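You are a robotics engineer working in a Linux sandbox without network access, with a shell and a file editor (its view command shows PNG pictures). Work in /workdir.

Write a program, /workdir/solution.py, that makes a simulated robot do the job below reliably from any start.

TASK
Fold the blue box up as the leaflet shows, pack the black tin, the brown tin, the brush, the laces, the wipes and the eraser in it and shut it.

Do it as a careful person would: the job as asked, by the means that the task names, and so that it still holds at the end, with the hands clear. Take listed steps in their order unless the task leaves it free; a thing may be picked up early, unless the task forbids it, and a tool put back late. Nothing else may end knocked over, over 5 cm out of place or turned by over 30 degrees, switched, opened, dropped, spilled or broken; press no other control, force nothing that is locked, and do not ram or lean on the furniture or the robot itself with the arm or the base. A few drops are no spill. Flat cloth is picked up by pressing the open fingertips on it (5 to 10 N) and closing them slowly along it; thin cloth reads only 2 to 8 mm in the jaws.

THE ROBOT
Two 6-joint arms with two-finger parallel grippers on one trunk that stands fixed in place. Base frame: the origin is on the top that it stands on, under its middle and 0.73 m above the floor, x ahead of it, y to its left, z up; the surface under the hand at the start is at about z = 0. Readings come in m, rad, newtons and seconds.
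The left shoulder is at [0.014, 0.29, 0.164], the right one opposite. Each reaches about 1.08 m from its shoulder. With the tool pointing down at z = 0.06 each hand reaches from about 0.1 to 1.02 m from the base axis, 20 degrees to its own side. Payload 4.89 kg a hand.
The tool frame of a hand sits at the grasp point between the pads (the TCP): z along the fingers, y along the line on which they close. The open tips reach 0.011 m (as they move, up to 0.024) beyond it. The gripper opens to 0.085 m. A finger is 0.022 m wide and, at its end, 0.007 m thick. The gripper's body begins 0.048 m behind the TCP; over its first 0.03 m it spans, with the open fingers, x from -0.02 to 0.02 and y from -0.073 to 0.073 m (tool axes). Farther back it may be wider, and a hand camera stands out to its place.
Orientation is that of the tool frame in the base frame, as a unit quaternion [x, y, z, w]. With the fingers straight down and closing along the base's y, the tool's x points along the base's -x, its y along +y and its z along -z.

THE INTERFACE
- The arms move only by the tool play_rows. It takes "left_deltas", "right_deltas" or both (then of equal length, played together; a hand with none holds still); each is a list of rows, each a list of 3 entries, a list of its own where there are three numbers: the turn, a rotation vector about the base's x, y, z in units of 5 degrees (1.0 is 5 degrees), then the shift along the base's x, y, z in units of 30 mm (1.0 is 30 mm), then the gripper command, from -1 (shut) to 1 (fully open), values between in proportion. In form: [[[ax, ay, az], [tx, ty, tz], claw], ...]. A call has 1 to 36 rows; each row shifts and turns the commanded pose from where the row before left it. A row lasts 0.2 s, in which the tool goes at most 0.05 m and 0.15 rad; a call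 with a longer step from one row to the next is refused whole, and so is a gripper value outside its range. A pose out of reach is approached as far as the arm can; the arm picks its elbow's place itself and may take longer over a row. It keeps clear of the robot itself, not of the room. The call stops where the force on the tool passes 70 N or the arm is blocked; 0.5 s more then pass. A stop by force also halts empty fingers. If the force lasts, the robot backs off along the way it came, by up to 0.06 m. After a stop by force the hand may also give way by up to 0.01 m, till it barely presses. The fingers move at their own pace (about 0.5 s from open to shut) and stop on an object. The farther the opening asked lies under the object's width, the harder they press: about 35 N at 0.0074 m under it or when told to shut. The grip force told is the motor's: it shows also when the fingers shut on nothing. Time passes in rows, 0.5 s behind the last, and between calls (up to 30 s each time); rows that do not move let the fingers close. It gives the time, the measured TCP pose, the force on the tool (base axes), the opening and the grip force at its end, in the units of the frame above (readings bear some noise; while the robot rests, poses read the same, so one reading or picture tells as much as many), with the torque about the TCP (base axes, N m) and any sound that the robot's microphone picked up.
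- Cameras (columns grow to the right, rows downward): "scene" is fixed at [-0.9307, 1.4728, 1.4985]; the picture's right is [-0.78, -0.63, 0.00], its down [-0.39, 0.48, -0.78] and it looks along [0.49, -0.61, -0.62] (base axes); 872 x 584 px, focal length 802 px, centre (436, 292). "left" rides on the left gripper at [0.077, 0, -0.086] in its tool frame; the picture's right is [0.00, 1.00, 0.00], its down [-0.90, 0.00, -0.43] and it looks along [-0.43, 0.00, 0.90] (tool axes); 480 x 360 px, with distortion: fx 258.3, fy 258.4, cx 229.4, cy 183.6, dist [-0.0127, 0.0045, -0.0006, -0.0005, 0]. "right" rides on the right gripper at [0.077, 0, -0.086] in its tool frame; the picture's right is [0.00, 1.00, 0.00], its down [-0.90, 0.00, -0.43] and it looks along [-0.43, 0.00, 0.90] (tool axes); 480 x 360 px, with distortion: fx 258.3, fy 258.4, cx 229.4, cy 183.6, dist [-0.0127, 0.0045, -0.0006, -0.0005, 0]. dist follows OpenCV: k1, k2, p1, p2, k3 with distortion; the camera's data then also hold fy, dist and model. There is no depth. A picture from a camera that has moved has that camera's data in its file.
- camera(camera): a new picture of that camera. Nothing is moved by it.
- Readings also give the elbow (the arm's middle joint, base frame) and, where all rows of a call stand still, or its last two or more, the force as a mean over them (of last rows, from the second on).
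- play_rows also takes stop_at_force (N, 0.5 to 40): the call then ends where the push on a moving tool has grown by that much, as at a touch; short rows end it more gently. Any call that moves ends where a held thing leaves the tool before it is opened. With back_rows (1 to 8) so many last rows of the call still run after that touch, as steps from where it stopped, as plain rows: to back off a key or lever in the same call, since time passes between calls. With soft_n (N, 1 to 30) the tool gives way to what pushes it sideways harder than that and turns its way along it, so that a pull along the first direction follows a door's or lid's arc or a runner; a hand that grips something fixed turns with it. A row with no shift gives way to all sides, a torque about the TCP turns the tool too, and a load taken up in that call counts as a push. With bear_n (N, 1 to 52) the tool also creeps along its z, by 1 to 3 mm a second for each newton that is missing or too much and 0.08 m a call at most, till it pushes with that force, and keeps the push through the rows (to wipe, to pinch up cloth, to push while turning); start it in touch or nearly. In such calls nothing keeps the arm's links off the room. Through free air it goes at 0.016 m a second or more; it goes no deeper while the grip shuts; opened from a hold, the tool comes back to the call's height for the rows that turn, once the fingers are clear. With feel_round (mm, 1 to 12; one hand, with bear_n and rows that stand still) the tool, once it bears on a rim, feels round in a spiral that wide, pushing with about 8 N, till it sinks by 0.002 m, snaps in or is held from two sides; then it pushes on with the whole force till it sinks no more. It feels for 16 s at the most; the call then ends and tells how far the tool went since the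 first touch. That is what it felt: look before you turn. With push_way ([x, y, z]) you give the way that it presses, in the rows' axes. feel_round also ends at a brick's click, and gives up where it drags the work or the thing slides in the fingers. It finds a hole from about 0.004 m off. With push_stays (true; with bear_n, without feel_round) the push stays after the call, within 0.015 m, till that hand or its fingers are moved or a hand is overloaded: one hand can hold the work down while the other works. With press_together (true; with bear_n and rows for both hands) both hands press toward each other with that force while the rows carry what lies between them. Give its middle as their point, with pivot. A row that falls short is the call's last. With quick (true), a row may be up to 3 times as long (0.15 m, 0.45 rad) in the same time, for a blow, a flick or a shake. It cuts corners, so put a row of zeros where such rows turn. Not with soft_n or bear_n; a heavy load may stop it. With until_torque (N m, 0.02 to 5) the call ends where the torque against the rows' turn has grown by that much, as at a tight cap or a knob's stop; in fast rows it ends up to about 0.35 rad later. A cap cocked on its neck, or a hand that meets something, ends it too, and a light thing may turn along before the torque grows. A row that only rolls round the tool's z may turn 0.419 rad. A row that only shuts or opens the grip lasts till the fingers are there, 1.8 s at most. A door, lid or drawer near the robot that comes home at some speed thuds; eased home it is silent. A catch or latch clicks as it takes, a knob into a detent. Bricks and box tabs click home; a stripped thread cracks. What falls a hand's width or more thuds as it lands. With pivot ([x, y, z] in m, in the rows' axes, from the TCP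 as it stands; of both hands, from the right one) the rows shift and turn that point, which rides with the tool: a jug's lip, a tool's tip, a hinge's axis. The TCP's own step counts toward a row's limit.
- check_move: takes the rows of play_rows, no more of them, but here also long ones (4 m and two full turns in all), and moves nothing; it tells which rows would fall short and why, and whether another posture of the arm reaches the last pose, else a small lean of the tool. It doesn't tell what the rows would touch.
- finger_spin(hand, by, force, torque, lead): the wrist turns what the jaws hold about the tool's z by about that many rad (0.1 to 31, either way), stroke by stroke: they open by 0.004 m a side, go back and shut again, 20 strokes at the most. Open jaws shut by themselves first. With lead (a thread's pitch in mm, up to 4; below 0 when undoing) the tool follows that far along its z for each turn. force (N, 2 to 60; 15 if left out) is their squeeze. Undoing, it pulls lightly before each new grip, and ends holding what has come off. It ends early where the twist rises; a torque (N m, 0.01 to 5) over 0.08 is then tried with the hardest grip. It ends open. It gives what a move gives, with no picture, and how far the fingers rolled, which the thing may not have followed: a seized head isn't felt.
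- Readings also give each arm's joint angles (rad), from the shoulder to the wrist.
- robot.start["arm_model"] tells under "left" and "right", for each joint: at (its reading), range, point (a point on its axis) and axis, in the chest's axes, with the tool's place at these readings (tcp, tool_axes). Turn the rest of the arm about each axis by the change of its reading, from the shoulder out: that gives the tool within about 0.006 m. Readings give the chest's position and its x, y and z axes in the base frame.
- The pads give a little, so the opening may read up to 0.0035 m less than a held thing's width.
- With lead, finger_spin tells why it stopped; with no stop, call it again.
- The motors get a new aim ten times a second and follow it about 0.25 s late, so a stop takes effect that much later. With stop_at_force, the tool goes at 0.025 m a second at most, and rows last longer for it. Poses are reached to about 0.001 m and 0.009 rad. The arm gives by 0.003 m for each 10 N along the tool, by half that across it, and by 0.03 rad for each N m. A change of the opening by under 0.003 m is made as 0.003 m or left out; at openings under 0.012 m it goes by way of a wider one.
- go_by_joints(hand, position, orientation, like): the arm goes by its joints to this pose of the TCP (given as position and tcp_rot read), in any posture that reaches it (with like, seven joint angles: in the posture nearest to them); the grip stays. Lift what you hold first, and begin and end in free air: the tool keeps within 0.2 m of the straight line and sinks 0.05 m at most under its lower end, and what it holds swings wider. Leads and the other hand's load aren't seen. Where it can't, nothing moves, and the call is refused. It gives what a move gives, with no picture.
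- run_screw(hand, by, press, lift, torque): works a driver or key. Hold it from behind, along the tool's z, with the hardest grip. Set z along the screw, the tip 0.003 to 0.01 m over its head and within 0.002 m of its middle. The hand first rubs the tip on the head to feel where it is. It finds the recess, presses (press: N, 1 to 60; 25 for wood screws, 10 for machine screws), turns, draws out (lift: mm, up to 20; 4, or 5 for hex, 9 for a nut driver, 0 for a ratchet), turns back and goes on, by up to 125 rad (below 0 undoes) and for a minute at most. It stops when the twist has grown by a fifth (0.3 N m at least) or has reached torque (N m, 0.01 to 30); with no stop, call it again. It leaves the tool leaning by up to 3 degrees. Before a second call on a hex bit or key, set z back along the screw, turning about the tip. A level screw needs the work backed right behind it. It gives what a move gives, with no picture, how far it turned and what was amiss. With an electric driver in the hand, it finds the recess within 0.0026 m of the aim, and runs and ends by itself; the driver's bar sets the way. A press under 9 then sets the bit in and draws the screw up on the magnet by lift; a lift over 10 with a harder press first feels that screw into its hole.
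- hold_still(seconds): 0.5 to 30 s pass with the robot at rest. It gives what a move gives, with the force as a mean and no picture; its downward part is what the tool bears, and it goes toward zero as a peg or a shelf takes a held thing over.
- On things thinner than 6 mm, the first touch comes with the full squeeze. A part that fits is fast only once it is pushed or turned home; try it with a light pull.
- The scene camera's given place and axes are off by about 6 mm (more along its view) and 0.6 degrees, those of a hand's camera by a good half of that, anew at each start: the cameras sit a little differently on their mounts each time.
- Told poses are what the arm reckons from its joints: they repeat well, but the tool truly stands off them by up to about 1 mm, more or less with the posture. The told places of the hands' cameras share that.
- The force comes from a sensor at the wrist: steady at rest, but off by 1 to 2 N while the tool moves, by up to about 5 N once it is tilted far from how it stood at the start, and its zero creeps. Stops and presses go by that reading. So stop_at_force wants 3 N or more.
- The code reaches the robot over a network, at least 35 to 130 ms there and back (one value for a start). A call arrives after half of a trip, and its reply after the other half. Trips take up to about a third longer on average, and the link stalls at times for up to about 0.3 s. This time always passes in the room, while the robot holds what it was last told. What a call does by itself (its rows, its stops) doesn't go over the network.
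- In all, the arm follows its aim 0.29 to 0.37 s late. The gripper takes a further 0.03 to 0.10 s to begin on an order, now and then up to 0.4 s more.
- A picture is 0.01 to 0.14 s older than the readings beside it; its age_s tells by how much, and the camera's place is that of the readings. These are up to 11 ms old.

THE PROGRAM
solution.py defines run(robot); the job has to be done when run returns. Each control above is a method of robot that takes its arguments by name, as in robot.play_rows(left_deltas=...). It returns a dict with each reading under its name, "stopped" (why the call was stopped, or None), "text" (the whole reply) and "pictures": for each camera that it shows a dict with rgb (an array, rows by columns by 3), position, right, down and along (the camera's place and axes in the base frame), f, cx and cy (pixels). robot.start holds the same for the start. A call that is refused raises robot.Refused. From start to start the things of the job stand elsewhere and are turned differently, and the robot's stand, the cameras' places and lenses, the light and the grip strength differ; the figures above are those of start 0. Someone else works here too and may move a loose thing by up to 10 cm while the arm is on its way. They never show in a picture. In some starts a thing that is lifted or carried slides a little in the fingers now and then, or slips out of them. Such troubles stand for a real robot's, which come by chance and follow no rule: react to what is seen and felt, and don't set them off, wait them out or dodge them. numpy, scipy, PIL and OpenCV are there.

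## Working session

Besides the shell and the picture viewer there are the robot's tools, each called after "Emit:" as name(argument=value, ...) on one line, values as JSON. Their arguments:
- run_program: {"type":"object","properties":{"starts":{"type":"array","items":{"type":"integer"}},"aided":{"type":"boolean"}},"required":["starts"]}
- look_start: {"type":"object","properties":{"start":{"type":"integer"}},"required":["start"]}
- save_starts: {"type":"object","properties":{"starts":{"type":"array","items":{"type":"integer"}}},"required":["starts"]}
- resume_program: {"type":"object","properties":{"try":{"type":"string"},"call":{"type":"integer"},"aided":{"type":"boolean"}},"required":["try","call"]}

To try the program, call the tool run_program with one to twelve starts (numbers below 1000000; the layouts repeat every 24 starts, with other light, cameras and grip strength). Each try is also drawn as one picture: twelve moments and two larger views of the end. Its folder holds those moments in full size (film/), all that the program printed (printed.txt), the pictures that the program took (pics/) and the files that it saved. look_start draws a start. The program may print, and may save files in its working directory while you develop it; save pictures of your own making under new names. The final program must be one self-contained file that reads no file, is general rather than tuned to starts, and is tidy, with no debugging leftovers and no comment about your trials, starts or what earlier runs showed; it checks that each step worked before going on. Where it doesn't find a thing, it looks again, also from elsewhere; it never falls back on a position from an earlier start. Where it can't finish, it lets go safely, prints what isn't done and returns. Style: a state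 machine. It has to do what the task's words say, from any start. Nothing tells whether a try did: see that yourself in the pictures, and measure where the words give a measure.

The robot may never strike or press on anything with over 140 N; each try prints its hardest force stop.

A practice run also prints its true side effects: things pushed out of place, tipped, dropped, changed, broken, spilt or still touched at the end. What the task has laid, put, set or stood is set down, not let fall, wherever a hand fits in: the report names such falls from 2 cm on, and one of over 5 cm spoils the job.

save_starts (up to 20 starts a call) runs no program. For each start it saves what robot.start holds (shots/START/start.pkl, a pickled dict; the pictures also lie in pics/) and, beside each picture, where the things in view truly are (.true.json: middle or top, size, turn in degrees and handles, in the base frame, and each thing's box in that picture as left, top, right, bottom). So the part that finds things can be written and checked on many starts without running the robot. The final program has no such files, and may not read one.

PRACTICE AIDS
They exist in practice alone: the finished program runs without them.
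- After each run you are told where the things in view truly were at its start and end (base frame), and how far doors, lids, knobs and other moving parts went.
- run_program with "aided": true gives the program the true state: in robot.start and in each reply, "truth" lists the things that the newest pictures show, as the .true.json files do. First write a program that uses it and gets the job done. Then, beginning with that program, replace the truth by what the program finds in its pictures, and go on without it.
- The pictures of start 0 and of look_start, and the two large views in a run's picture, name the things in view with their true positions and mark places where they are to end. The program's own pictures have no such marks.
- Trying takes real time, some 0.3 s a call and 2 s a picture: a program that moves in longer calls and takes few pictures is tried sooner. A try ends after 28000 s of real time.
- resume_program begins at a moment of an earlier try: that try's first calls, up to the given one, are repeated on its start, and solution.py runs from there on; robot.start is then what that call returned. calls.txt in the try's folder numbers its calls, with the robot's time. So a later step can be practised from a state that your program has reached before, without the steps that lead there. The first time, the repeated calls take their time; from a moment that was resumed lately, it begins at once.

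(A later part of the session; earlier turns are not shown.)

Emit:
run_program(starts=[26,25,45,27,28,29,31,32,34,35,36,42], aided=true)

```text
start 26: the program ran to its end; ended at 1504 s after 773 calls; force stops 0; side effects: none; picture: runs/078_start26/film.png
truly, at the start (base frame, m): black tin middle [0.187, -0.179, 0.011], turned -166.0 degrees; brown tin middle [0.232, -0.334, 0.011], turned -106.0 degrees; brush middle [0.049, -0.154, 0.012], turned 82.0 degrees; laces middle [0.123, -0.073, 0.009], turned -4.0 degrees; wipes middle [0.337, -0.199, 0.01], turned 3.0 degrees; eraser middle [0.298, -0.104, 0.009], turned 123.0 degrees; finished boot middle [0.637, -0.46, 0.045], turned -82.0 degrees; leaflet middle [0.447, 0.245, 0.133], turned -89.0 degrees; blue box right side middle [0.314, 0.171, 0.002], turned to 0.0 degrees (shut 90.0, open 0.0)
truly, at the end (base frame, m): blue box wall top middle [0.218, -0.175, 0.055], turned to 88.6 degrees (shut 90.0, open 0.0); blue box front wall middle [0.218, -0.178, 0.028], turned to 89.5 degrees (shut 90.0, open 0.0); blue box lid flap middle [0.218, -0.167, 0.03], turned to 86.1 degrees (shut 90.0, open 0.0); leaflet middle [0.447, 0.245, 0.133], turned -89.0 degrees; blue box lid middle [0.218, -0.084, 0.053], turned to 93.1 degrees (shut 90.0, open 0.0); blue box right lid wing middle [0.32, -0.088, 0.033], turned to 92.2 degrees (shut 90.0, open 0.0); blue box right side middle [0.325, -0.091, 0.028], turned to 89.6 degrees (shut 90.0, open 0.0); blue box left lid wing middle [0.117, -0.087, 0.033], turned to 92.8 degrees (shut 90.0, open 0.0); blue box left side middle [0.112, -0.091, 0.028], turned to 89.4 degrees (shut 90.0, open 0.0); blue box back wall middle [0.219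, -0.003, 0.028], turned to 87.7 degrees (shut 90.0, open 0.0); finished boot middle [0.637, -0.46, 0.045], turned -82.0 degrees
truly, parts that move: blue box right side turns from 90 (shut) to 0 (open) degrees: 0 at the start, 0 to 134.3 on the way, 89.6 at the end; blue box right back ear turns from 90 (shut) to 0 (open) degrees: 0 at the start, -0.4 to 149.9 on the way, 89.5 at the end; blue box right front ear turns from 90 (shut) to 0 (open) degrees: -0 at the start, -0.4 to 145.6 on the way, 89.6 at the end; blue box inner wall turns from 90 (shut) to 0 (open) degrees: -0 at the start, -0 to 127.1 on the way, 91.1 at the end; blue box wall top turns from 90 (shut) to 0 (open) degrees: -0 at the start, -2.7 to 95 on the way, 88.6 at the end; blue box front wall turns from 90 (shut) to 0 (open) degrees: -0 at the start, -0.2 to 90.6 on the way, 89.5 at the end; blue box left side turns from 90 (shut) to 0 (open) degrees: 0 at the start, 0 to 135 on the way, 89.4 at the end; blue box left front ear turns from 90 (shut) to 0 (open) degrees: -0 at the start, -1.4 to 149.1 on the way, 89.6 at the end
park (black tin): it is not in the fingers
The box is folded, packed and shut.

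start 25: the program ran to its end; ended at 1208 s after 633 calls; force stops 0; side effects: none; picture: runs/078_start25/film.png
truly, at the start (base frame, m): blue box middle [0.233, -0.122, 0.002], turned -172.0 degrees; black tin middle [0.279, 0.171, 0.011], turned -30.0 degrees; blue box inside top [0.233, -0.124, 0.003], turned -172.0 degrees; brown tin middle [0.19, 0.247, 0.011], turned 170.0 degrees; brush middle [0.269, 0.328, 0.012], turned 156.0 degrees; laces middle [0.019, 0.128, 0.009], turned 82.0 degrees; wipes middle [0.153, 0.163, 0.01], turned -164.0 degrees; eraser middle [0.381, 0.14, 0.009], turned -50.0 degrees; blue box left front ear middle [0.349, 0.007, 0.002], turned to -0.0 degrees (shut 90.0, open 0.0); blue box left side middle [0.365, -0.104, 0.002], turned to 0.0 degrees (shut 90.0, open 0.0); blue box front wall middle [0.218, -0.01, 0.002], turned to -0.0 degrees (shut 90.0, open 0.0); blue box wall top middle [0.214, 0.02, 0.002], turned to -0.0 degrees (shut 90.0, open 0.0); blue box inner wall middle [0.21, 0.049, 0.002], turned to -0.0 degrees (shut 90.0, open 0.0); blue box left back ear middle [0.38, -0.216, 0.002], turned to 0.0 degrees (shut 90.0, open 0.0)
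truly, at the end (base frame, m): blue box middle [0.218, 0.09, 0.002], turned -180.0 degrees; blue box wall top middle [0.217, 0.173, 0.055], turned to 86.5 degrees (shut 90.0, open 0.0); blue box front wall middle [0.217, 0.177, 0.028], turned to 89.5 degrees (shut 90.0, open 0.0); blue box inner wall middle [0.217, 0.169, 0.029], turned to 92.7 degrees (shut 90.0, open 0.0); blue box lid flap middle [0.217, 0.165, 0.03], turned to 86.7 degrees (shut 90.0, open 0.0); blue box lid middle [0.218, 0.083, 0.053], turned to 93.1 degrees (shut 90.0, open 0.0); blue box left lid wing middle [0.319, 0.087, 0.033], turned to 93.3 degrees (shut 90.0, open 0.0); blue box left side middle [0.325, 0.091, 0.028], turned to 89.6 degrees (shut 90.0, open 0.0); blue box right lid wing middle [0.117, 0.085, 0.033], turned to 92.3 degrees (shut 90.0, open 0.0); blue box right side middle [0.111, 0.089, 0.028], turned to 89.4 degrees (shut 90.0, open 0.0); blue box back wall middle [0.219, 0.002, 0.028], turned to 87.7 degrees (shut 90.0, open 0.0)
truly, parts that move: blue box left front ear turns from 90 (shut) to 0 (open) degrees: -0 at the start, -2.4 to 144.6 on the way, 89.6 at the end; blue box left side turns from 90 (shut) to 0 (open) degrees: 0 at the start, 0 to 135.6 on the way, 89.6 at the end; blue box front wall turns from 90 (shut) to 0 (open) degrees: -0 at the start, -0.1 to 90.5 on the way, 89.5 at the end; blue box wall top turns from 90 (shut) to 0 (open) degrees: -0 at the start, -2.5 to 91 on the way, 86.5 at the end; blue box inner wall turns from 90 (shut) to 0 (open) degrees: -0 at the start, -0 to 126 on the way, 92.7 at the end; blue box left back ear turns from 90 (shut) to 0 (open) degrees: 0 at the start, -2.4 to 150.9 on the way, 89.5 at the end; blue box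 back wall turns from 90 (shut) to 0 (open) degrees: -0 at the start, -0.3 to 87.7 on the way, 87.7 at the end; blue box left lid wing turns from 90 (shut) to 0 (open) degrees: 0 at the start, 0 to 158.6 on the way, 93.3 at the end
The box is folded, packed and shut.

start 45: the program ran to its end; ended at 1413 s after 737 calls; force stops 0; side effects: none; picture: runs/078_start45/film.png
truly, at the start (base frame, m): blue box middle [0.162, -0.181, 0.002], turned 180.0 degrees; black tin middle [0.205, 0.118, 0.011], turned 99.0 degrees; blue box inside top [0.162, -0.183, 0.003], turned 180.0 degrees; brown tin middle [-0.003, 0.111, 0.011], turned 39.0 degrees; brush middle [0.087, 0.097, 0.012], turned 89.0 degrees; laces middle [0.203, 0.328, 0.009], turned -27.0 degrees; wipes middle [-0.006, 0.265, 0.01], turned -140.0 degrees; eraser middle [0.165, 0.243, 0.009], turned -23.0 degrees; blue box left front ear middle [0.295, -0.069, 0.002], turned to -0.0 degrees (shut 90.0, open 0.0); blue box left side middle [0.295, -0.182, 0.002], turned to 0.0 degrees (shut 90.0, open 0.0); blue box inner wall middle [0.162, -0.009, 0.002], turned to -0.0 degrees (shut 90.0, open 0.0); blue box wall top middle [0.162, -0.038, 0.002], turned to -0.0 degrees (shut 90.0, open 0.0); blue box front wall middle [0.162, -0.068, 0.002], turned to -0.0 degrees (shut 90.0, open 0.0)
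truly, at the end (base frame, m): blue box wall top middle [0.218, 0.175, 0.055], turned to 89.0 degrees (shut 90.0, open 0.0); blue box front wall middle [0.218, 0.178, 0.028], turned to 89.5 degrees (shut 90.0, open 0.0); blue box inner wall middle [0.218, 0.171, 0.029], turned to 90.7 degrees (shut 90.0, open 0.0); blue box lid flap middle [0.218, 0.167, 0.03], turned to 86.1 degrees (shut 90.0, open 0.0); blue box lid middle [0.219, 0.084, 0.053], turned to 93.2 degrees (shut 90.0, open 0.0); blue box left lid wing middle [0.319, 0.088, 0.033], turned to 93.5 degrees (shut 90.0, open 0.0); blue box left side middle [0.325, 0.092, 0.028], turned to 90.0 degrees (shut 90.0, open 0.0); blue box right lid wing middle [0.117, 0.087, 0.033], turned to 92.3 degrees (shut 90.0, open 0.0); blue box right side middle [0.112, 0.091, 0.028], turned to 89.5 degrees (shut 90.0, open 0.0); blue box back wall middle [0.219, 0.004, 0.028], turned to 87.7 degrees (shut 90.0, open 0.0)
truly, parts that move: blue box left front ear turns from 90 (shut) to 0 (open) degrees: -0 at the start, -0.7 to 144.1 on the way, 89.6 at the end; blue box left side turns from 90 (shut) to 0 (open) degrees: 0 at the start, 0 to 134.5 on the way, 90 at the end; blue box inner wall turns from 90 (shut) to 0 (open) degrees: -0 at the start, -0 to 125.1 on the way, 90.7 at the end; blue box wall top turns from 90 (shut) to 0 (open) degrees: -0 at the start, -0 to 95.1 on the way, 89 at the end; blue box front wall turns from 90 (shut) to 0 (open) degrees: -0 at the start, -0.1 to 90.5 on the way, 89.5 at the end; blue box left back ear turns from 90 (shut) to 0 (open) degrees: 0 at the start, -0.6 to 152.3 on the way, 89.5 at the end; blue box right side turns from 90 (shut) to 0 (open) degrees: 0 at the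 start, 0 to 134.4 on the way, 89.5 at the end; blue box right front ear turns from 90 (shut) to 0 (open) degrees: -0 at the start, -0.4 to 148.6 on the way, 89.6 at the end
park (wipes): it is out of reach
park (wipes): the left hand finds no free way
The box is folded, packed and shut.

start 27: the program ran to its end; ended at 1327 s after 701 calls; force stops 0; side effects: none; picture: runs/078_start27/film.png
truly, at the start (base frame, m): blue box middle [0.104, 0.184, 0.002], turned -8.0 degrees; black tin middle [0.074, -0.107, 0.011], turned 138.0 degrees; brown tin middle [0.043, -0.225, 0.011], turned -31.0 degrees; brush middle [0.239, -0.119, 0.012], turned -162.0 degrees; wipes middle [0.267, -0.026, 0.01], turned -78.0 degrees; eraser middle [0.341, -0.084, 0.009], turned -124.0 degrees; leaflet middle [0.462, 0.26, 0.133], turned -98.0 degrees; finished boot middle [0.637, -0.36, 0.045], turned -82.0 degrees; leaflet middle [0.644, -0.78, 0.133], turned -90.0 degrees; blue box right side middle [0.236, 0.166, 0.002], turned to 0.0 degrees (shut 90.0, open 0.0); blue box right front ear middle [0.22, 0.054, 0.002], turned to -0.0 degrees (shut 90.0, open 0.0); blue box right back ear middle [0.251, 0.277, 0.002], turned to 0.0 degrees (shut 90.0, open 0.0)
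truly, at the end (base frame, m): blue box wall top middle [0.219, -0.172, 0.055], turned to 87.3 degrees (shut 90.0, open 0.0); blue box front wall middle [0.219, -0.176, 0.028], turned to 89.5 degrees (shut 90.0, open 0.0); blue box lid flap middle [0.219, -0.164, 0.03], turned to 86.3 degrees (shut 90.0, open 0.0); leaflet middle [0.462, 0.26, 0.133], turned -98.0 degrees; blue box lid middle [0.219, -0.082, 0.053], turned to 93.2 degrees (shut 90.0, open 0.0); blue box right lid wing middle [0.32, -0.085, 0.033], turned to 92.9 degrees (shut 90.0, open 0.0); blue box right side middle [0.326, -0.089, 0.028], turned to 89.7 degrees (shut 90.0, open 0.0); blue box left lid wing middle [0.118, -0.085, 0.033], turned to 93.1 degrees (shut 90.0, open 0.0); blue box left side middle [0.112, -0.089, 0.028], turned to 89.4 degrees (shut 90.0, open 0.0); blue box back wall middle [0.219, -0.001, 0.028], turned to 87.7 degrees (shut 90.0, open 0.0)
truly, parts that move: blue box right side turns from 90 (shut) to 0 (open) degrees: 0 at the start, 0 to 134.9 on the way, 89.7 at the end; blue box right front ear turns from 90 (shut) to 0 (open) degrees: -0 at the start, -1.2 to 143.9 on the way, 89.6 at the end; blue box right back ear turns from 90 (shut) to 0 (open) degrees: 0 at the start, -1.2 to 149.5 on the way, 89.5 at the end; blue box inner wall turns from 90 (shut) to 0 (open) degrees: -0 at the start, -0 to 127.4 on the way, 92.2 at the end; blue box wall top turns from 90 (shut) to 0 (open) degrees: -0 at the start, -1.6 to 93.8 on the way, 87.3 at the end; blue box front wall turns from 90 (shut) to 0 (open) degrees: -0 at the start, -0.1 to 90.5 on the way, 89.5 at the end; blue box back wall turns from 90 (shut) to 0 (open) degrees: -0 at the start, -0.3 to 87.7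 on the way, 87.7 at the end; blue box left side turns from 90 (shut) to 0 (open) degrees: 0 at the start, 0 to 134.5 on the way, 89.4 at the end
The box is folded, packed and shut.

start 28: the program ran to its end; ended at 1387 s after 747 calls; force stops 0; side effects: none; picture: runs/078_start28/film.png
truly, at the start (base frame, m): blue box middle [0.128, 0.231, 0.002], turned 14.0 degrees; black tin middle [0.181, -0.053, 0.011], turned -160.0 degrees; brown tin middle [0.355, 0.066, 0.011], turned -156.0 degrees; brush middle [0.09, -0.074, 0.012], turned -78.0 degrees; laces middle [0.026, -0.193, 0.009], turned -35.0 degrees; wipes middle [0.279, -0.067, 0.01], turned -164.0 degrees; eraser middle [0.193, -0.154, 0.009], turned -116.0 degrees; finished boot middle [0.637, -0.36, 0.045], turned -82.0 degrees; leaflet middle [0.451, 0.359, 0.133], turned -83.0 degrees
truly, at the end (base frame, m): blue box wall top middle [0.219, -0.173, 0.055], turned to 84.8 degrees (shut 90.0, open 0.0); blue box front wall middle [0.219, -0.176, 0.028], turned to 89.5 degrees (shut 90.0, open 0.0); blue box inner wall middle [0.219, -0.169, 0.029], turned to 94.4 degrees (shut 90.0, open 0.0); blue box lid flap middle [0.219, -0.165, 0.03], turned to 86.6 degrees (shut 90.0, open 0.0); leaflet middle [0.451, 0.359, 0.133], turned -83.0 degrees; blue box lid middle [0.219, -0.083, 0.053], turned to 93.1 degrees (shut 90.0, open 0.0); blue box right lid wing middle [0.32, -0.086, 0.033], turned to 92.7 degrees (shut 90.0, open 0.0); blue box right side middle [0.325, -0.09, 0.028], turned to 89.7 degrees (shut 90.0, open 0.0); blue box left lid wing middle [0.118, -0.086, 0.033], turned to 93.2 degrees (shut 90.0, open 0.0); blue box left side middle [0.112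, -0.09, 0.028], turned to 89.4 degrees (shut 90.0, open 0.0); blue box back wall middle [0.219, -0.002, 0.028], turned to 87.7 degrees (shut 90.0, open 0.0); finished boot middle [0.637, -0.36, 0.045], turned -82.0 degrees
truly, parts that move: blue box right side turns from 90 (shut) to 0 (open) degrees: 0 at the start, 0 to 134.1 on the way, 89.7 at the end; blue box right front ear turns from 90 (shut) to 0 (open) degrees: -0 at the start, -0 to 144.9 on the way, 89.6 at the end; blue box inner wall turns from 90 (shut) to 0 (open) degrees: -0 at the start, -0 to 127.3 on the way, 94.4 at the end; blue box front wall turns from 90 (shut) to 0 (open) degrees: -0 at the start, -0.1 to 91.3 on the way, 89.5 at the end; blue box wall top turns from 90 (shut) to 0 (open) degrees: -0 at the start, -2.6 to 90.7 on the way, 84.8 at the end; blue box left front ear turns from 90 (shut) to 0 (open) degrees: -0 at the start, -1 to 149.1 on the way, 89.6 at the end; blue box left side turns from 90 (shut) to 0 (open) degrees: 0 at the start, 0 to 134.8 on the way, 89.4 at the end; blue box back wall turns from 90 (shut) to 0 (open) degrees: -0 at the start, -0.3 to 87.7 on the way, 87.7 at the end
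park (brown tin): it is not in the fingers
The box is folded, packed and shut.

start 29: the program ran to its end; ended at 1352 s after 717 calls; force stops 0; side effects: none; picture: runs/078_start29/film.png
truly, at the start (base frame, m): blue box middle [0.155, 0.188, 0.002], turned 5.0 degrees; brown tin middle [0.149, -0.15, 0.011], turned -151.0 degrees; brush middle [0.329, -0.116, 0.012], turned -80.0 degrees; laces middle [0.167, -0.266, 0.009], turned 16.0 degrees; wipes middle [0.053, -0.261, 0.01], turned 86.0 degrees; eraser middle [0.385, -0.269, 0.009], turned -48.0 degrees; leaflet middle [0.539, 0.161, 0.133], turned -95.0 degrees; blue box right front ear middle [0.297, 0.087, 0.002], turned to -0.0 degrees (shut 90.0, open 0.0); finished boot middle [0.637, -0.46, 0.045], turned -82.0 degrees; blue box right side middle [0.288, 0.199, 0.002], turned to 0.0 degrees (shut 90.0, open 0.0); blue box inner wall middle [0.169, 0.016, 0.002], turned to -0.0 degrees (shut 90.0, open 0.0); blue box wall top middle [0.167, 0.046, 0.002], turned to -0.0 degrees (shut 90.0, open 0.0); blue box front wall middle [0.164, 0.075, 0.002], turned to -0.0 degrees (shut 90.0, open 0.0); blue box right back ear middle [0.279, 0.311, 0.002], turned to 0.0 degrees (shut 90.0, open 0.0)
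truly, at the end (base frame, m): blue box wall top middle [0.219, -0.173, 0.055], turned to 89.0 degrees (shut 90.0, open 0.0); blue box front wall middle [0.219, -0.176, 0.028], turned to 89.5 degrees (shut 90.0, open 0.0); blue box inner wall middle [0.219, -0.169, 0.029], turned to 90.7 degrees (shut 90.0, open 0.0); blue box lid flap middle [0.219, -0.165, 0.03], turned to 86.0 degrees (shut 90.0, open 0.0); blue box lid middle [0.219, -0.082, 0.053], turned to 93.3 degrees (shut 90.0, open 0.0); blue box right lid wing middle [0.32, -0.085, 0.032], turned to 93.3 degrees (shut 90.0, open 0.0); blue box right side middle [0.326, -0.089, 0.028], turned to 89.7 degrees (shut 90.0, open 0.0); blue box left lid wing middle [0.118, -0.085, 0.032], turned to 92.1 degrees (shut 90.0, open 0.0); blue box left side middle [0.112, -0.089, 0.028], turned to 89.5 degrees (shut 90.0, open 0.0); leaflet middle [0.539, 0.161, 0.133], turned -95.0 degrees; blue box back wall middle [0.219, -0.002, 0.028], turned to 87.7 degrees (shut 90.0, open 0.0); finished boot middle [0.637, -0.46, 0.045], turned -82.0 degrees
truly, parts that move: blue box right front ear turns from 90 (shut) to 0 (open) degrees: -0 at the start, -1.3 to 143.5 on the way, 89.6 at the end; blue box right side turns from 90 (shut) to 0 (open) degrees: 0 at the start, 0 to 135 on the way, 89.7 at the end; blue box inner wall turns from 90 (shut) to 0 (open) degrees: -0 at the start, -0 to 126.6 on the way, 90.7 at the end; blue box wall top turns from 90 (shut) to 0 (open) degrees: -0 at the start, -2.6 to 94.8 on the way, 89 at the end; blue box front wall turns from 90 (shut) to 0 (open) degrees: -0 at the start, -0.1 to 90.5 on the way, 89.5 at the end; blue box right back ear turns from 90 (shut) to 0 (open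) degrees: 0 at the start, -1.3 to 151.1 on the way, 89.5 at the end; blue box left side turns from 90 (shut) to 0 (open) degrees: 0 at the start, 0 to 134.6 on the way, 89.5 at the end; blue box left front ear turns from 90 (shut) to 0 (open) degrees: -0 at the start, -0.8 to 148.6 on the way, 89.6 at the end
pack (eraser): it is not in the fingers
The box is folded, packed and shut.

start 31: the program ran to its end; ended at 1312 s after 690 calls; force stops 0; side effects: none; picture: runs/078_start31/film.png
truly, at the start (base frame, m): blue box middle [0.094, 0.224, 0.002], turned 1.0 degrees; black tin middle [0.036, -0.098, 0.011], turned -100.0 degrees; blue box inside top [0.094, 0.226, 0.003], turned 1.0 degrees; brown tin middle [0.141, -0.071, 0.011], turned 85.0 degrees; laces middle [0.172, -0.156, 0.009], turned 157.0 degrees; wipes middle [0.233, -0.025, 0.01], turned -105.0 degrees; eraser middle [0.044, -0.2, 0.009], turned 0.0 degrees; leaflet middle [0.481, 0.305, 0.133], turned -90.0 degrees; finished boot middle [0.637, -0.36, 0.045], turned -82.0 degrees; blue box right front ear middle [0.229, 0.114, 0.002], turned to -0.0 degrees (shut 90.0, open 0.0); blue box right side middle [0.227, 0.227, 0.002], turned to 0.0 degrees (shut 90.0, open 0.0); blue box right back ear middle [0.225, 0.339, 0.002], turned to 0.0 degrees (shut 90.0, open 0.0); blue box front wall middle [0.096, 0.111, 0.002], turned to -0.0 degrees (shut 90.0, open 0.0); blue box wall top middle [0.097, 0.081, 0.002], turned to -0.0 degrees (shut 90.0, open 0.0)
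truly, at the end (base frame, m): blue box middle [0.218, -0.09, 0.002], turned 0.0 degrees; blue box wall top middle [0.218, -0.174, 0.055], turned to 87.5 degrees (shut 90.0, open 0.0); blue box front wall middle [0.218, -0.177, 0.028], turned to 89.5 degrees (shut 90.0, open 0.0); blue box lid flap middle [0.218, -0.166, 0.029], turned to 85.9 degrees (shut 90.0, open 0.0); leaflet middle [0.481, 0.305, 0.133], turned -90.0 degrees; blue box lid middle [0.218, -0.083, 0.053], turned to 93.4 degrees (shut 90.0, open 0.0); blue box right lid wing middle [0.319, -0.086, 0.032], turned to 94.7 degrees (shut 90.0, open 0.0); blue box right side middle [0.325, -0.09, 0.028], turned to 89.7 degrees (shut 90.0, open 0.0); blue box left lid wing middle [0.117, -0.086, 0.032], turned to 92.8 degrees (shut 90.0, open 0.0); blue box left side middle [0.112, -0.09, 0.028], turned to 89.5 degrees (shut 90.0, open 0.0); blue box back wall middle [0.218, -0.003, 0.028], turned to 87.7 degrees (shut 90.0, open 0.0); finished boot middle [0.637, -0.36, 0.045], turned -82.0 degrees
truly, parts that move: blue box right front ear turns from 90 (shut) to 0 (open) degrees: -0 at the start, -5.2 to 142.8 on the way, 89.6 at the end; blue box right side turns from 90 (shut) to 0 (open) degrees: 0 at the start, 0 to 137.1 on the way, 89.7 at the end; blue box right back ear turns from 90 (shut) to 0 (open) degrees: 0 at the start, -5.1 to 150.9 on the way, 89.5 at the end; blue box front wall turns from 90 (shut) to 0 (open) degrees: -0 at the start, -0.1 to 91.1 on the way, 89.5 at the end; blue box wall top turns from 90 (shut) to 0 (open) degrees: -0 at the start, -2.7 to 94.3 on the way, 87.5 at the end; blue box inner wall turns from 90 (shut) to 0 (open) degrees: -0 at the start, -0 to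 127 on the way, 92.2 at the end; blue box left front ear turns from 90 (shut) to 0 (open) degrees: -0 at the start, -0.3 to 150.8 on the way, 89.6 at the end; blue box left side turns from 90 (shut) to 0 (open) degrees: 0 at the start, 0 to 134.3 on the way, 89.5 at the end
The box is folded, packed and shut.

start 32: the program ran to its end; ended at 1492 s after 822 calls; force stops 1, the hardest at 70 N; side effects: none; picture: runs/078_start32/film.png
truly, at the start (base frame, m): blue box middle [0.084, 0.159, 0.002], turned 4.0 degrees; black tin middle [0.221, -0.139, 0.011], turned 114.0 degrees; blue box inside top [0.084, 0.161, 0.003], turned 4.0 degrees; brown tin middle [0.074, -0.104, 0.011], turned -14.0 degrees; brush middle [0.083, -0.211, 0.012], turned 13.0 degrees; laces middle [0.34, -0.191, 0.009], turned -39.0 degrees; wipes middle [0.252, -0.251, 0.01], turned 65.0 degrees; finished boot middle [0.637, -0.46, 0.045], turned -82.0 degrees; leaflet middle [0.523, 0.189, 0.133], turned -79.0 degrees; blue box right front ear middle [0.224, 0.055, 0.002], turned to -0.0 degrees (shut 90.0, open 0.0); leaflet middle [0.644, -0.88, 0.133], turned -90.0 degrees; blue box right side middle [0.217, 0.167, 0.002], turned to 0.0 degrees (shut 90.0, open 0.0); blue box inner wall middle [0.095, -0.013, 0.002], turned to -0.0 degrees (shut 90.0, open 0.0); blue box wall top middle [0.093, 0.016, 0.002], turned to -0.0 degrees (shut 90.0, open 0.0); blue box front wall middle [0.091, 0.046, 0.002], turned to -0.0 degrees (shut 90.0, open 0.0)
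truly, at the end (base frame, m): blue box wall top middle [0.221, -0.176, 0.055], turned to 83.2 degrees (shut 90.0, open 0.0); blue box front wall middle [0.221, -0.179, 0.028], turned to 89.5 degrees (shut 90.0, open 0.0); blue box inner wall middle [0.22, -0.172, 0.029], turned to 96.0 degrees (shut 90.0, open 0.0); blue box lid flap middle [0.22, -0.167, 0.03], turned to 86.6 degrees (shut 90.0, open 0.0); blue box lid middle [0.219, -0.085, 0.053], turned to 93.1 degrees (shut 90.0, open 0.0); blue box right lid wing middle [0.32, -0.087, 0.033], turned to 92.4 degrees (shut 90.0, open 0.0); blue box right side middle [0.326, -0.09, 0.028], turned to 89.5 degrees (shut 90.0, open 0.0); blue box left lid wing middle [0.118, -0.09, 0.033], turned to 91.8 degrees (shut 90.0, open 0.0); blue box left side middle [0.112, -0.094, 0.028], turned to 89.4 degrees (shut 90.0, open 0.0); leaflet middle [0.523, 0.189, 0.133], turned -79.0 degrees; blue box back wall middle [0.218, -0.004, 0.028], turned to 87.7 degrees (shut 90.0, open 0.0); finished boot middle [0.637, -0.46, 0.045], turned -82.0 degrees
truly, parts that move: blue box right front ear turns from 90 (shut) to 0 (open) degrees: -0 at the start, -1.7 to 143.9 on the way, 89.6 at the end; blue box right side turns from 90 (shut) to 0 (open) degrees: 0 at the start, 0 to 135.2 on the way, 89.5 at the end; blue box inner wall turns from 90 (shut) to 0 (open) degrees: -0 at the start, -0 to 127.6 on the way, 96 at the end; blue box wall top turns from 90 (shut) to 0 (open) degrees: -0 at the start, -2.6 to 90.4 on the way, 83.2 at the end; blue box front wall turns from 90 (shut) to 0 (open) degrees: -0 at the start, -0.1 to 91.7 on the way, 89.5 at the end; blue box right back ear turns from 90 (shut) to 0 (open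) degrees: 0 at the start, -1.7 to 151.7 on the way, 89.5 at the end; blue box back wall turns from 90 (shut) to 0 (open) degrees: -0 at the start, -0.3 to 87.7 on the way, 87.7 at the end; blue box left side turns from 90 (shut) to 0 (open) degrees: 0 at the start, 0 to 134.8 on the way, 89.4 at the end
park (brush): the right hand finds no free way
fold (inner wall): stopped in row 5 (right hand): the force on the tool passed its limit at 70 N (the readings are from after the stop); the commanded
The box is folded, packed and shut.

start 34: the program ran to its end; ended at 1324 s after 723 calls; force stops 0; side effects: none; picture: runs/078_start34/film.png
truly, at the start (base frame, m): blue box middle [0.161, 0.227, 0.002], turned -23.0 degrees; black tin middle [0.096, -0.03, 0.011], turned -118.0 degrees; brown tin middle [0.286, -0.197, 0.011], turned 37.0 degrees; brush middle [0.087, -0.136, 0.012], turned -178.0 degrees; laces middle [0.223, -0.051, 0.009], turned 98.0 degrees; wipes middle [0.192, -0.148, 0.01], turned 36.0 degrees; eraser middle [0.406, -0.102, 0.009], turned 126.0 degrees; leaflet middle [0.493, 0.163, 0.133], turned -88.0 degrees; finished boot middle [0.637, -0.36, 0.045], turned -82.0 degrees; blue box right side middle [0.284, 0.175, 0.002], turned to 0.0 degrees (shut 90.0, open 0.0); blue box right back ear middle [0.328, 0.279, 0.002], turned to 0.0 degrees (shut 90.0, open 0.0); blue box right front ear middle [0.24, 0.071, 0.002], turned to -0.0 degrees (shut 90.0, open 0.0); blue box right lid wing middle [0.362, 0.386, 0.002], turned to 0.0 degrees (shut 90.0, open 0.0); blue box back wall middle [0.205, 0.331, 0.002], turned to -0.0 degrees (shut 90.0, open 0.0); blue box front wall middle [0.118, 0.122, 0.002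], turned to -0.0 degrees (shut 90.0, open 0.0)
truly, at the end (base frame, m): blue box wall top middle [0.218, -0.173, 0.055], turned to 87.7 degrees (shut 90.0, open 0.0); blue box front wall middle [0.218, -0.176, 0.028], turned to 89.5 degrees (shut 90.0, open 0.0); blue box inner wall middle [0.218, -0.169, 0.029], turned to 92.0 degrees (shut 90.0, open 0.0); blue box lid flap middle [0.218, -0.165, 0.029], turned to 85.9 degrees (shut 90.0, open 0.0); blue box lid middle [0.219, -0.082, 0.053], turned to 93.4 degrees (shut 90.0, open 0.0); blue box right lid wing middle [0.319, -0.086, 0.032], turned to 93.1 degrees (shut 90.0, open 0.0); blue box right side middle [0.325, -0.09, 0.028], turned to 90.1 degrees (shut 90.0, open 0.0); leaflet middle [0.493, 0.163, 0.133], turned -88.0 degrees; blue box left lid wing middle [0.117, -0.085, 0.032], turned to 91.9 degrees (shut 90.0, open 0.0); blue box left side middle [0.112, -0.089, 0.028], turned to 89.5 degrees (shut 90.0, open 0.0); blue box back wall middle [0.219, -0.002, 0.028], turned to 87.7 degrees (shut 90.0, open 0.0); finished boot middle [0.637, -0.36, 0.045], turned -82.0 degrees
truly, parts that move: blue box right side turns from 90 (shut) to 0 (open) degrees: 0 at the start, 0 to 134.6 on the way, 90.1 at the end; blue box right back ear turns from 90 (shut) to 0 (open) degrees: 0 at the start, -0.8 to 150.4 on the way, 89.5 at the end; blue box right front ear turns from 90 (shut) to 0 (open) degrees: -0 at the start, -0.8 to 144.3 on the way, 89.6 at the end; blue box right lid wing turns from 90 (shut) to 0 (open) degrees: 0 at the start, 0 to 158.6 on the way, 93.1 at the end; blue box back wall turns from 90 (shut) to 0 (open) degrees: -0 at the start, -0.3 to 87.7 on the way, 87.7 at the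 end; blue box front wall turns from 90 (shut) to 0 (open) degrees: -0 at the start, -0.1 to 90.6 on the way, 89.5 at the end; blue box wall top turns from 90 (shut) to 0 (open) degrees: -0 at the start, -2.6 to 93.8 on the way, 87.7 at the end; blue box inner wall turns from 90 (shut) to 0 (open) degrees: -0 at the start, -0 to 127.4 on the way, 92 at the end
The box is folded, packed and shut.

start 35: the program ran to its end; ended at 1254 s after 671 calls; force stops 0; side effects: none; picture: runs/078_start35/film.png
truly, at the start (base frame, m): blue box middle [0.175, 0.167, 0.002], turned 20.0 degrees; black tin middle [0.406, -0.26, 0.011], turned -58.0 degrees; blue box inside top [0.174, 0.168, 0.003], turned 20.0 degrees; brown tin middle [0.202, -0.092, 0.011], turned 23.0 degrees; brush middle [0.044, -0.134, 0.012], turned -67.0 degrees; laces middle [0.313, -0.072, 0.009], turned -48.0 degrees; wipes middle [0.212, -0.297, 0.01], turned -91.0 degrees; eraser middle [0.305, -0.168, 0.009], turned 135.0 degrees; leaflet middle [0.579, 0.094, 0.133], turned -77.0 degrees; finished boot middle [0.637, -0.46, 0.045], turned -82.0 degrees; blue box right front ear middle [0.338, 0.106, 0.002], turned to -0.0 degrees (shut 90.0, open 0.0); blue box right side middle [0.3, 0.212, 0.002], turned to 0.0 degrees (shut 90.0, open 0.0); blue box inner wall middle [0.233, 0.004, 0.002], turned to -0.0 degrees (shut 90.0, open 0.0); blue box wall top middle [0.223, 0.032, 0.002], turned to -0.0 degrees (shut 90.0, open 0.0); blue box front wall middle [0.213, 0.06, 0.002], turned to -0.0 degrees (shut 90.0, open 0.0)
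truly, at the end (base frame, m): blue box wall top middle [0.219, -0.173, 0.055], turned to 86.0 degrees (shut 90.0, open 0.0); blue box front wall middle [0.219, -0.176, 0.028], turned to 89.5 degrees (shut 90.0, open 0.0); blue box inner wall middle [0.219, -0.169, 0.029], turned to 93.3 degrees (shut 90.0, open 0.0); blue box lid flap middle [0.219, -0.165, 0.03], turned to 86.5 degrees (shut 90.0, open 0.0); blue box lid middle [0.22, -0.082, 0.053], turned to 93.2 degrees (shut 90.0, open 0.0); blue box right lid wing middle [0.321, -0.086, 0.033], turned to 92.6 degrees (shut 90.0, open 0.0); blue box right side middle [0.326, -0.09, 0.028], turned to 89.6 degrees (shut 90.0, open 0.0); blue box left lid wing middle [0.118, -0.085, 0.033], turned to 92.1 degrees (shut 90.0, open 0.0); blue box left side middle [0.113, -0.089, 0.028], turned to 89.4 degrees (shut 90.0, open 0.0); blue box back wall middle [0.22, -0.002, 0.028], turned to 87.7 degrees (shut 90.0, open 0.0); leaflet middle [0.579, 0.094, 0.133], turned -77.0 degrees; finished boot middle [0.637, -0.46, 0.045], turned -82.0 degrees
truly, parts that move: blue box right front ear turns from 90 (shut) to 0 (open) degrees: -0 at the start, -0 to 146.1 on the way, 89.6 at the end; blue box right side turns from 90 (shut) to 0 (open) degrees: 0 at the start, 0 to 134.1 on the way, 89.6 at the end; blue box inner wall turns from 90 (shut) to 0 (open) degrees: -0 at the start, -0 to 127.2 on the way, 93.3 at the end; blue box wall top turns from 90 (shut) to 0 (open) degrees: -0 at the start, -2.7 to 91.9 on the way, 86 at the end; blue box front wall turns from 90 (shut) to 0 (open) degrees: -0 at the start, -0.2 to 91.8 on the way, 89.5 at the end; blue box right back ear turns from 90 (shut) to 0 (open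) degrees: 0 at the start, -0.2 to 151.5 on the way, 89.5 at the end; blue box left front ear turns from 90 (shut) to 0 (open) degrees: -0 at the start, -1.4 to 150.5 on the way, 89.6 at the end; blue box left side turns from 90 (shut) to 0 (open) degrees: 0 at the start, 0 to 135 on the way, 89.4 at the end
The box is folded, packed and shut.

start 36: the program ran to its end; ended at 1349 s after 700 calls; force stops 0; side effects: none; picture: runs/078_start36/film.png
truly, at the start (base frame, m): blue box middle [0.153, 0.222, 0.002], turned 10.0 degrees; black tin middle [0.191, -0.249, 0.011], turned 104.0 degrees; brown tin middle [0.222, -0.036, 0.011], turned 23.0 degrees; brush middle [0.395, -0.119, 0.012], turned -66.0 degrees; laces middle [0.094, -0.055, 0.009], turned -126.0 degrees; eraser middle [0.181, -0.148, 0.009], turned -83.0 degrees; leaflet middle [0.573, 0.177, 0.133], turned -73.0 degrees; finished boot middle [0.637, -0.41, 0.045], turned -82.0 degrees; blue box right side middle [0.284, 0.245, 0.002], turned to 0.0 degrees (shut 90.0, open 0.0); blue box right front ear middle [0.303, 0.134, 0.002], turned to -0.0 degrees (shut 90.0, open 0.0); blue box right back ear middle [0.264, 0.356, 0.002], turned to 0.0 degrees (shut 90.0, open 0.0)
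truly, at the end (base frame, m): blue box wall top middle [0.219, -0.175, 0.055], turned to 88.4 degrees (shut 90.0, open 0.0); blue box front wall middle [0.219, -0.178, 0.028], turned to 89.5 degrees (shut 90.0, open 0.0); blue box lid flap middle [0.219, -0.167, 0.03], turned to 86.2 degrees (shut 90.0, open 0.0); blue box lid middle [0.219, -0.084, 0.053], turned to 93.2 degrees (shut 90.0, open 0.0); blue box right lid wing middle [0.32, -0.087, 0.033], turned to 92.6 degrees (shut 90.0, open 0.0); blue box right side middle [0.326, -0.091, 0.028], turned to 90.1 degrees (shut 90.0, open 0.0); blue box left lid wing middle [0.118, -0.087, 0.033], turned to 92.7 degrees (shut 90.0, open 0.0); blue box left side middle [0.112, -0.091, 0.028], turned to 89.4 degrees (shut 90.0, open 0.0); blue box back wall middle [0.219, -0.004, 0.028], turned to 87.7 degrees (shut 90.0, open 0.0); leaflet middle [0.573, 0.177, 0.133], turned -73.0 degrees; finished boot middle [0.637, -0.41, 0.045], turned -82.0 degrees
truly, parts that move: blue box right side turns from 90 (shut) to 0 (open) degrees: 0 at the start, 0 to 134.3 on the way, 90.1 at the end; blue box right front ear turns from 90 (shut) to 0 (open) degrees: -0 at the start, -0.3 to 145.4 on the way, 89.6 at the end; blue box right back ear turns from 90 (shut) to 0 (open) degrees: 0 at the start, -0.3 to 150 on the way, 89.5 at the end; blue box inner wall turns from 90 (shut) to 0 (open) degrees: -0 at the start, -0 to 127.2 on the way, 91.2 at the end; blue box wall top turns from 90 (shut) to 0 (open) degrees: -0 at the start, -2.6 to 94.9 on the way, 88.4 at the end; blue box front wall turns from 90 (shut) to 0 (open) degrees: -0 at the start, -0.1 to 90.5 on the way, 89.5 at the end; blue box left front ear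 turns from 90 (shut) to 0 (open) degrees: -0 at the start, -1.9 to 150.2 on the way, 89.6 at the end; blue box left side turns from 90 (shut) to 0 (open) degrees: 0 at the start, 0 to 135.3 on the way, 89.4 at the end
The box is folded, packed and shut.

start 42: the program ran to its end; ended at 1201 s after 656 calls; force stops 0; side effects: none; picture: runs/078_start42/film.png
truly, at the start (base frame, m): blue box middle [0.242, 0.04, 0.002], turned 37.0 degrees; black tin middle [0.408, -0.196, 0.011], turned -154.0 degrees; blue box inside top [0.241, 0.042, 0.003], turned 37.0 degrees; brown tin middle [0.071, -0.149, 0.011], turned 161.0 degrees; brush middle [0.068, -0.26, 0.012], turned 166.0 degrees; laces middle [0.225, -0.412, 0.009], turned 156.0 degrees; wipes middle [0.196, -0.212, 0.01], turned -170.0 degrees; eraser middle [0.348, -0.369, 0.009], turned 58.0 degrees; leaflet middle [0.599, -0.01, 0.133], turned -83.0 degrees; blue box right front ear middle [0.416, 0.031, 0.002], turned to -0.0 degrees (shut 90.0, open 0.0); blue box inner wall middle [0.347, -0.097, 0.002], turned to -0.0 degrees (shut 90.0, open 0.0); blue box wall top middle [0.329, -0.074, 0.002], turned to -0.0 degrees (shut 90.0, open 0.0); blue box front wall middle [0.311, -0.05, 0.002], turned to -0.0 degrees (shut 90.0, open 0.0); blue box right side middle [0.348, 0.121, 0.002], turned to 0.0 degrees (shut 90.0, open 0.0); blue box left front ear middle [0.205, -0.13, 0.002], turned to -0.0 degrees (shut 90.0, open 0.0); blue box right back ear middle [0.28, 0.21, 0.002], turned to 0.0 degrees (shut 90.0, open 0.0)
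truly, at the end (base frame, m): blue box wall top middle [0.218, -0.173, 0.055], turned to 89.4 degrees (shut 90.0, open 0.0); blue box front wall middle [0.218, -0.177, 0.028], turned to 89.5 degrees (shut 90.0, open 0.0); blue box inner wall middle [0.218, -0.17, 0.029], turned to 90.0 degrees (shut 90.0, open 0.0); blue box lid flap middle [0.218, -0.165, 0.03], turned to 86.4 degrees (shut 90.0, open 0.0); blue box lid middle [0.218, -0.083, 0.053], turned to 93.3 degrees (shut 90.0, open 0.0); blue box right lid wing middle [0.319, -0.086, 0.033], turned to 92.7 degrees (shut 90.0, open 0.0); blue box right side middle [0.325, -0.09, 0.028], turned to 90.0 degrees (shut 90.0, open 0.0); blue box left lid wing middle [0.117, -0.085, 0.033], turned to 92.3 degrees (shut 90.0, open 0.0); blue box left side middle [0.112, -0.089, 0.028], turned to 89.5 degrees (shut 90.0, open 0.0); blue box back wall middle [0.219, -0.002, 0.028], turned to 87.7 degrees (shut 90.0, open 0.0); leaflet middle [0.599, -0.01, 0.133], turned -83.0 degrees
truly, parts that move: blue box right front ear turns from 90 (shut) to 0 (open) degrees: -0 at the start, -0.8 to 144.6 on the way, 89.6 at the end; blue box inner wall turns from 90 (shut) to 0 (open) degrees: -0 at the start, -0 to 126.6 on the way, 90 at the end; blue box wall top turns from 90 (shut) to 0 (open) degrees: -0 at the start, -2.6 to 95 on the way, 89.4 at the end; blue box front wall turns from 90 (shut) to 0 (open) degrees: -0 at the start, -0.1 to 90.5 on the way, 89.5 at the end; blue box right side turns from 90 (shut) to 0 (open) degrees: 0 at the start, 0 to 134.6 on the way, 90 at the end; blue box left front ear turns from 90 (shut) to 0 (open) degrees: -0 at the start, -1.9 to 149.1 on the way, 89.6 at the end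; blue box right back ear turns from 90 (shut) to 0 (open) degrees: 0 at the start, -0.8 to 151.9 on the way, 89.5 at the end; blue box left side turns from 90 (shut) to 0 (open) degrees: 0 at the start, 0 to 135.3 on the way, 89.5 at the end
The box is folded, packed and shut.
```

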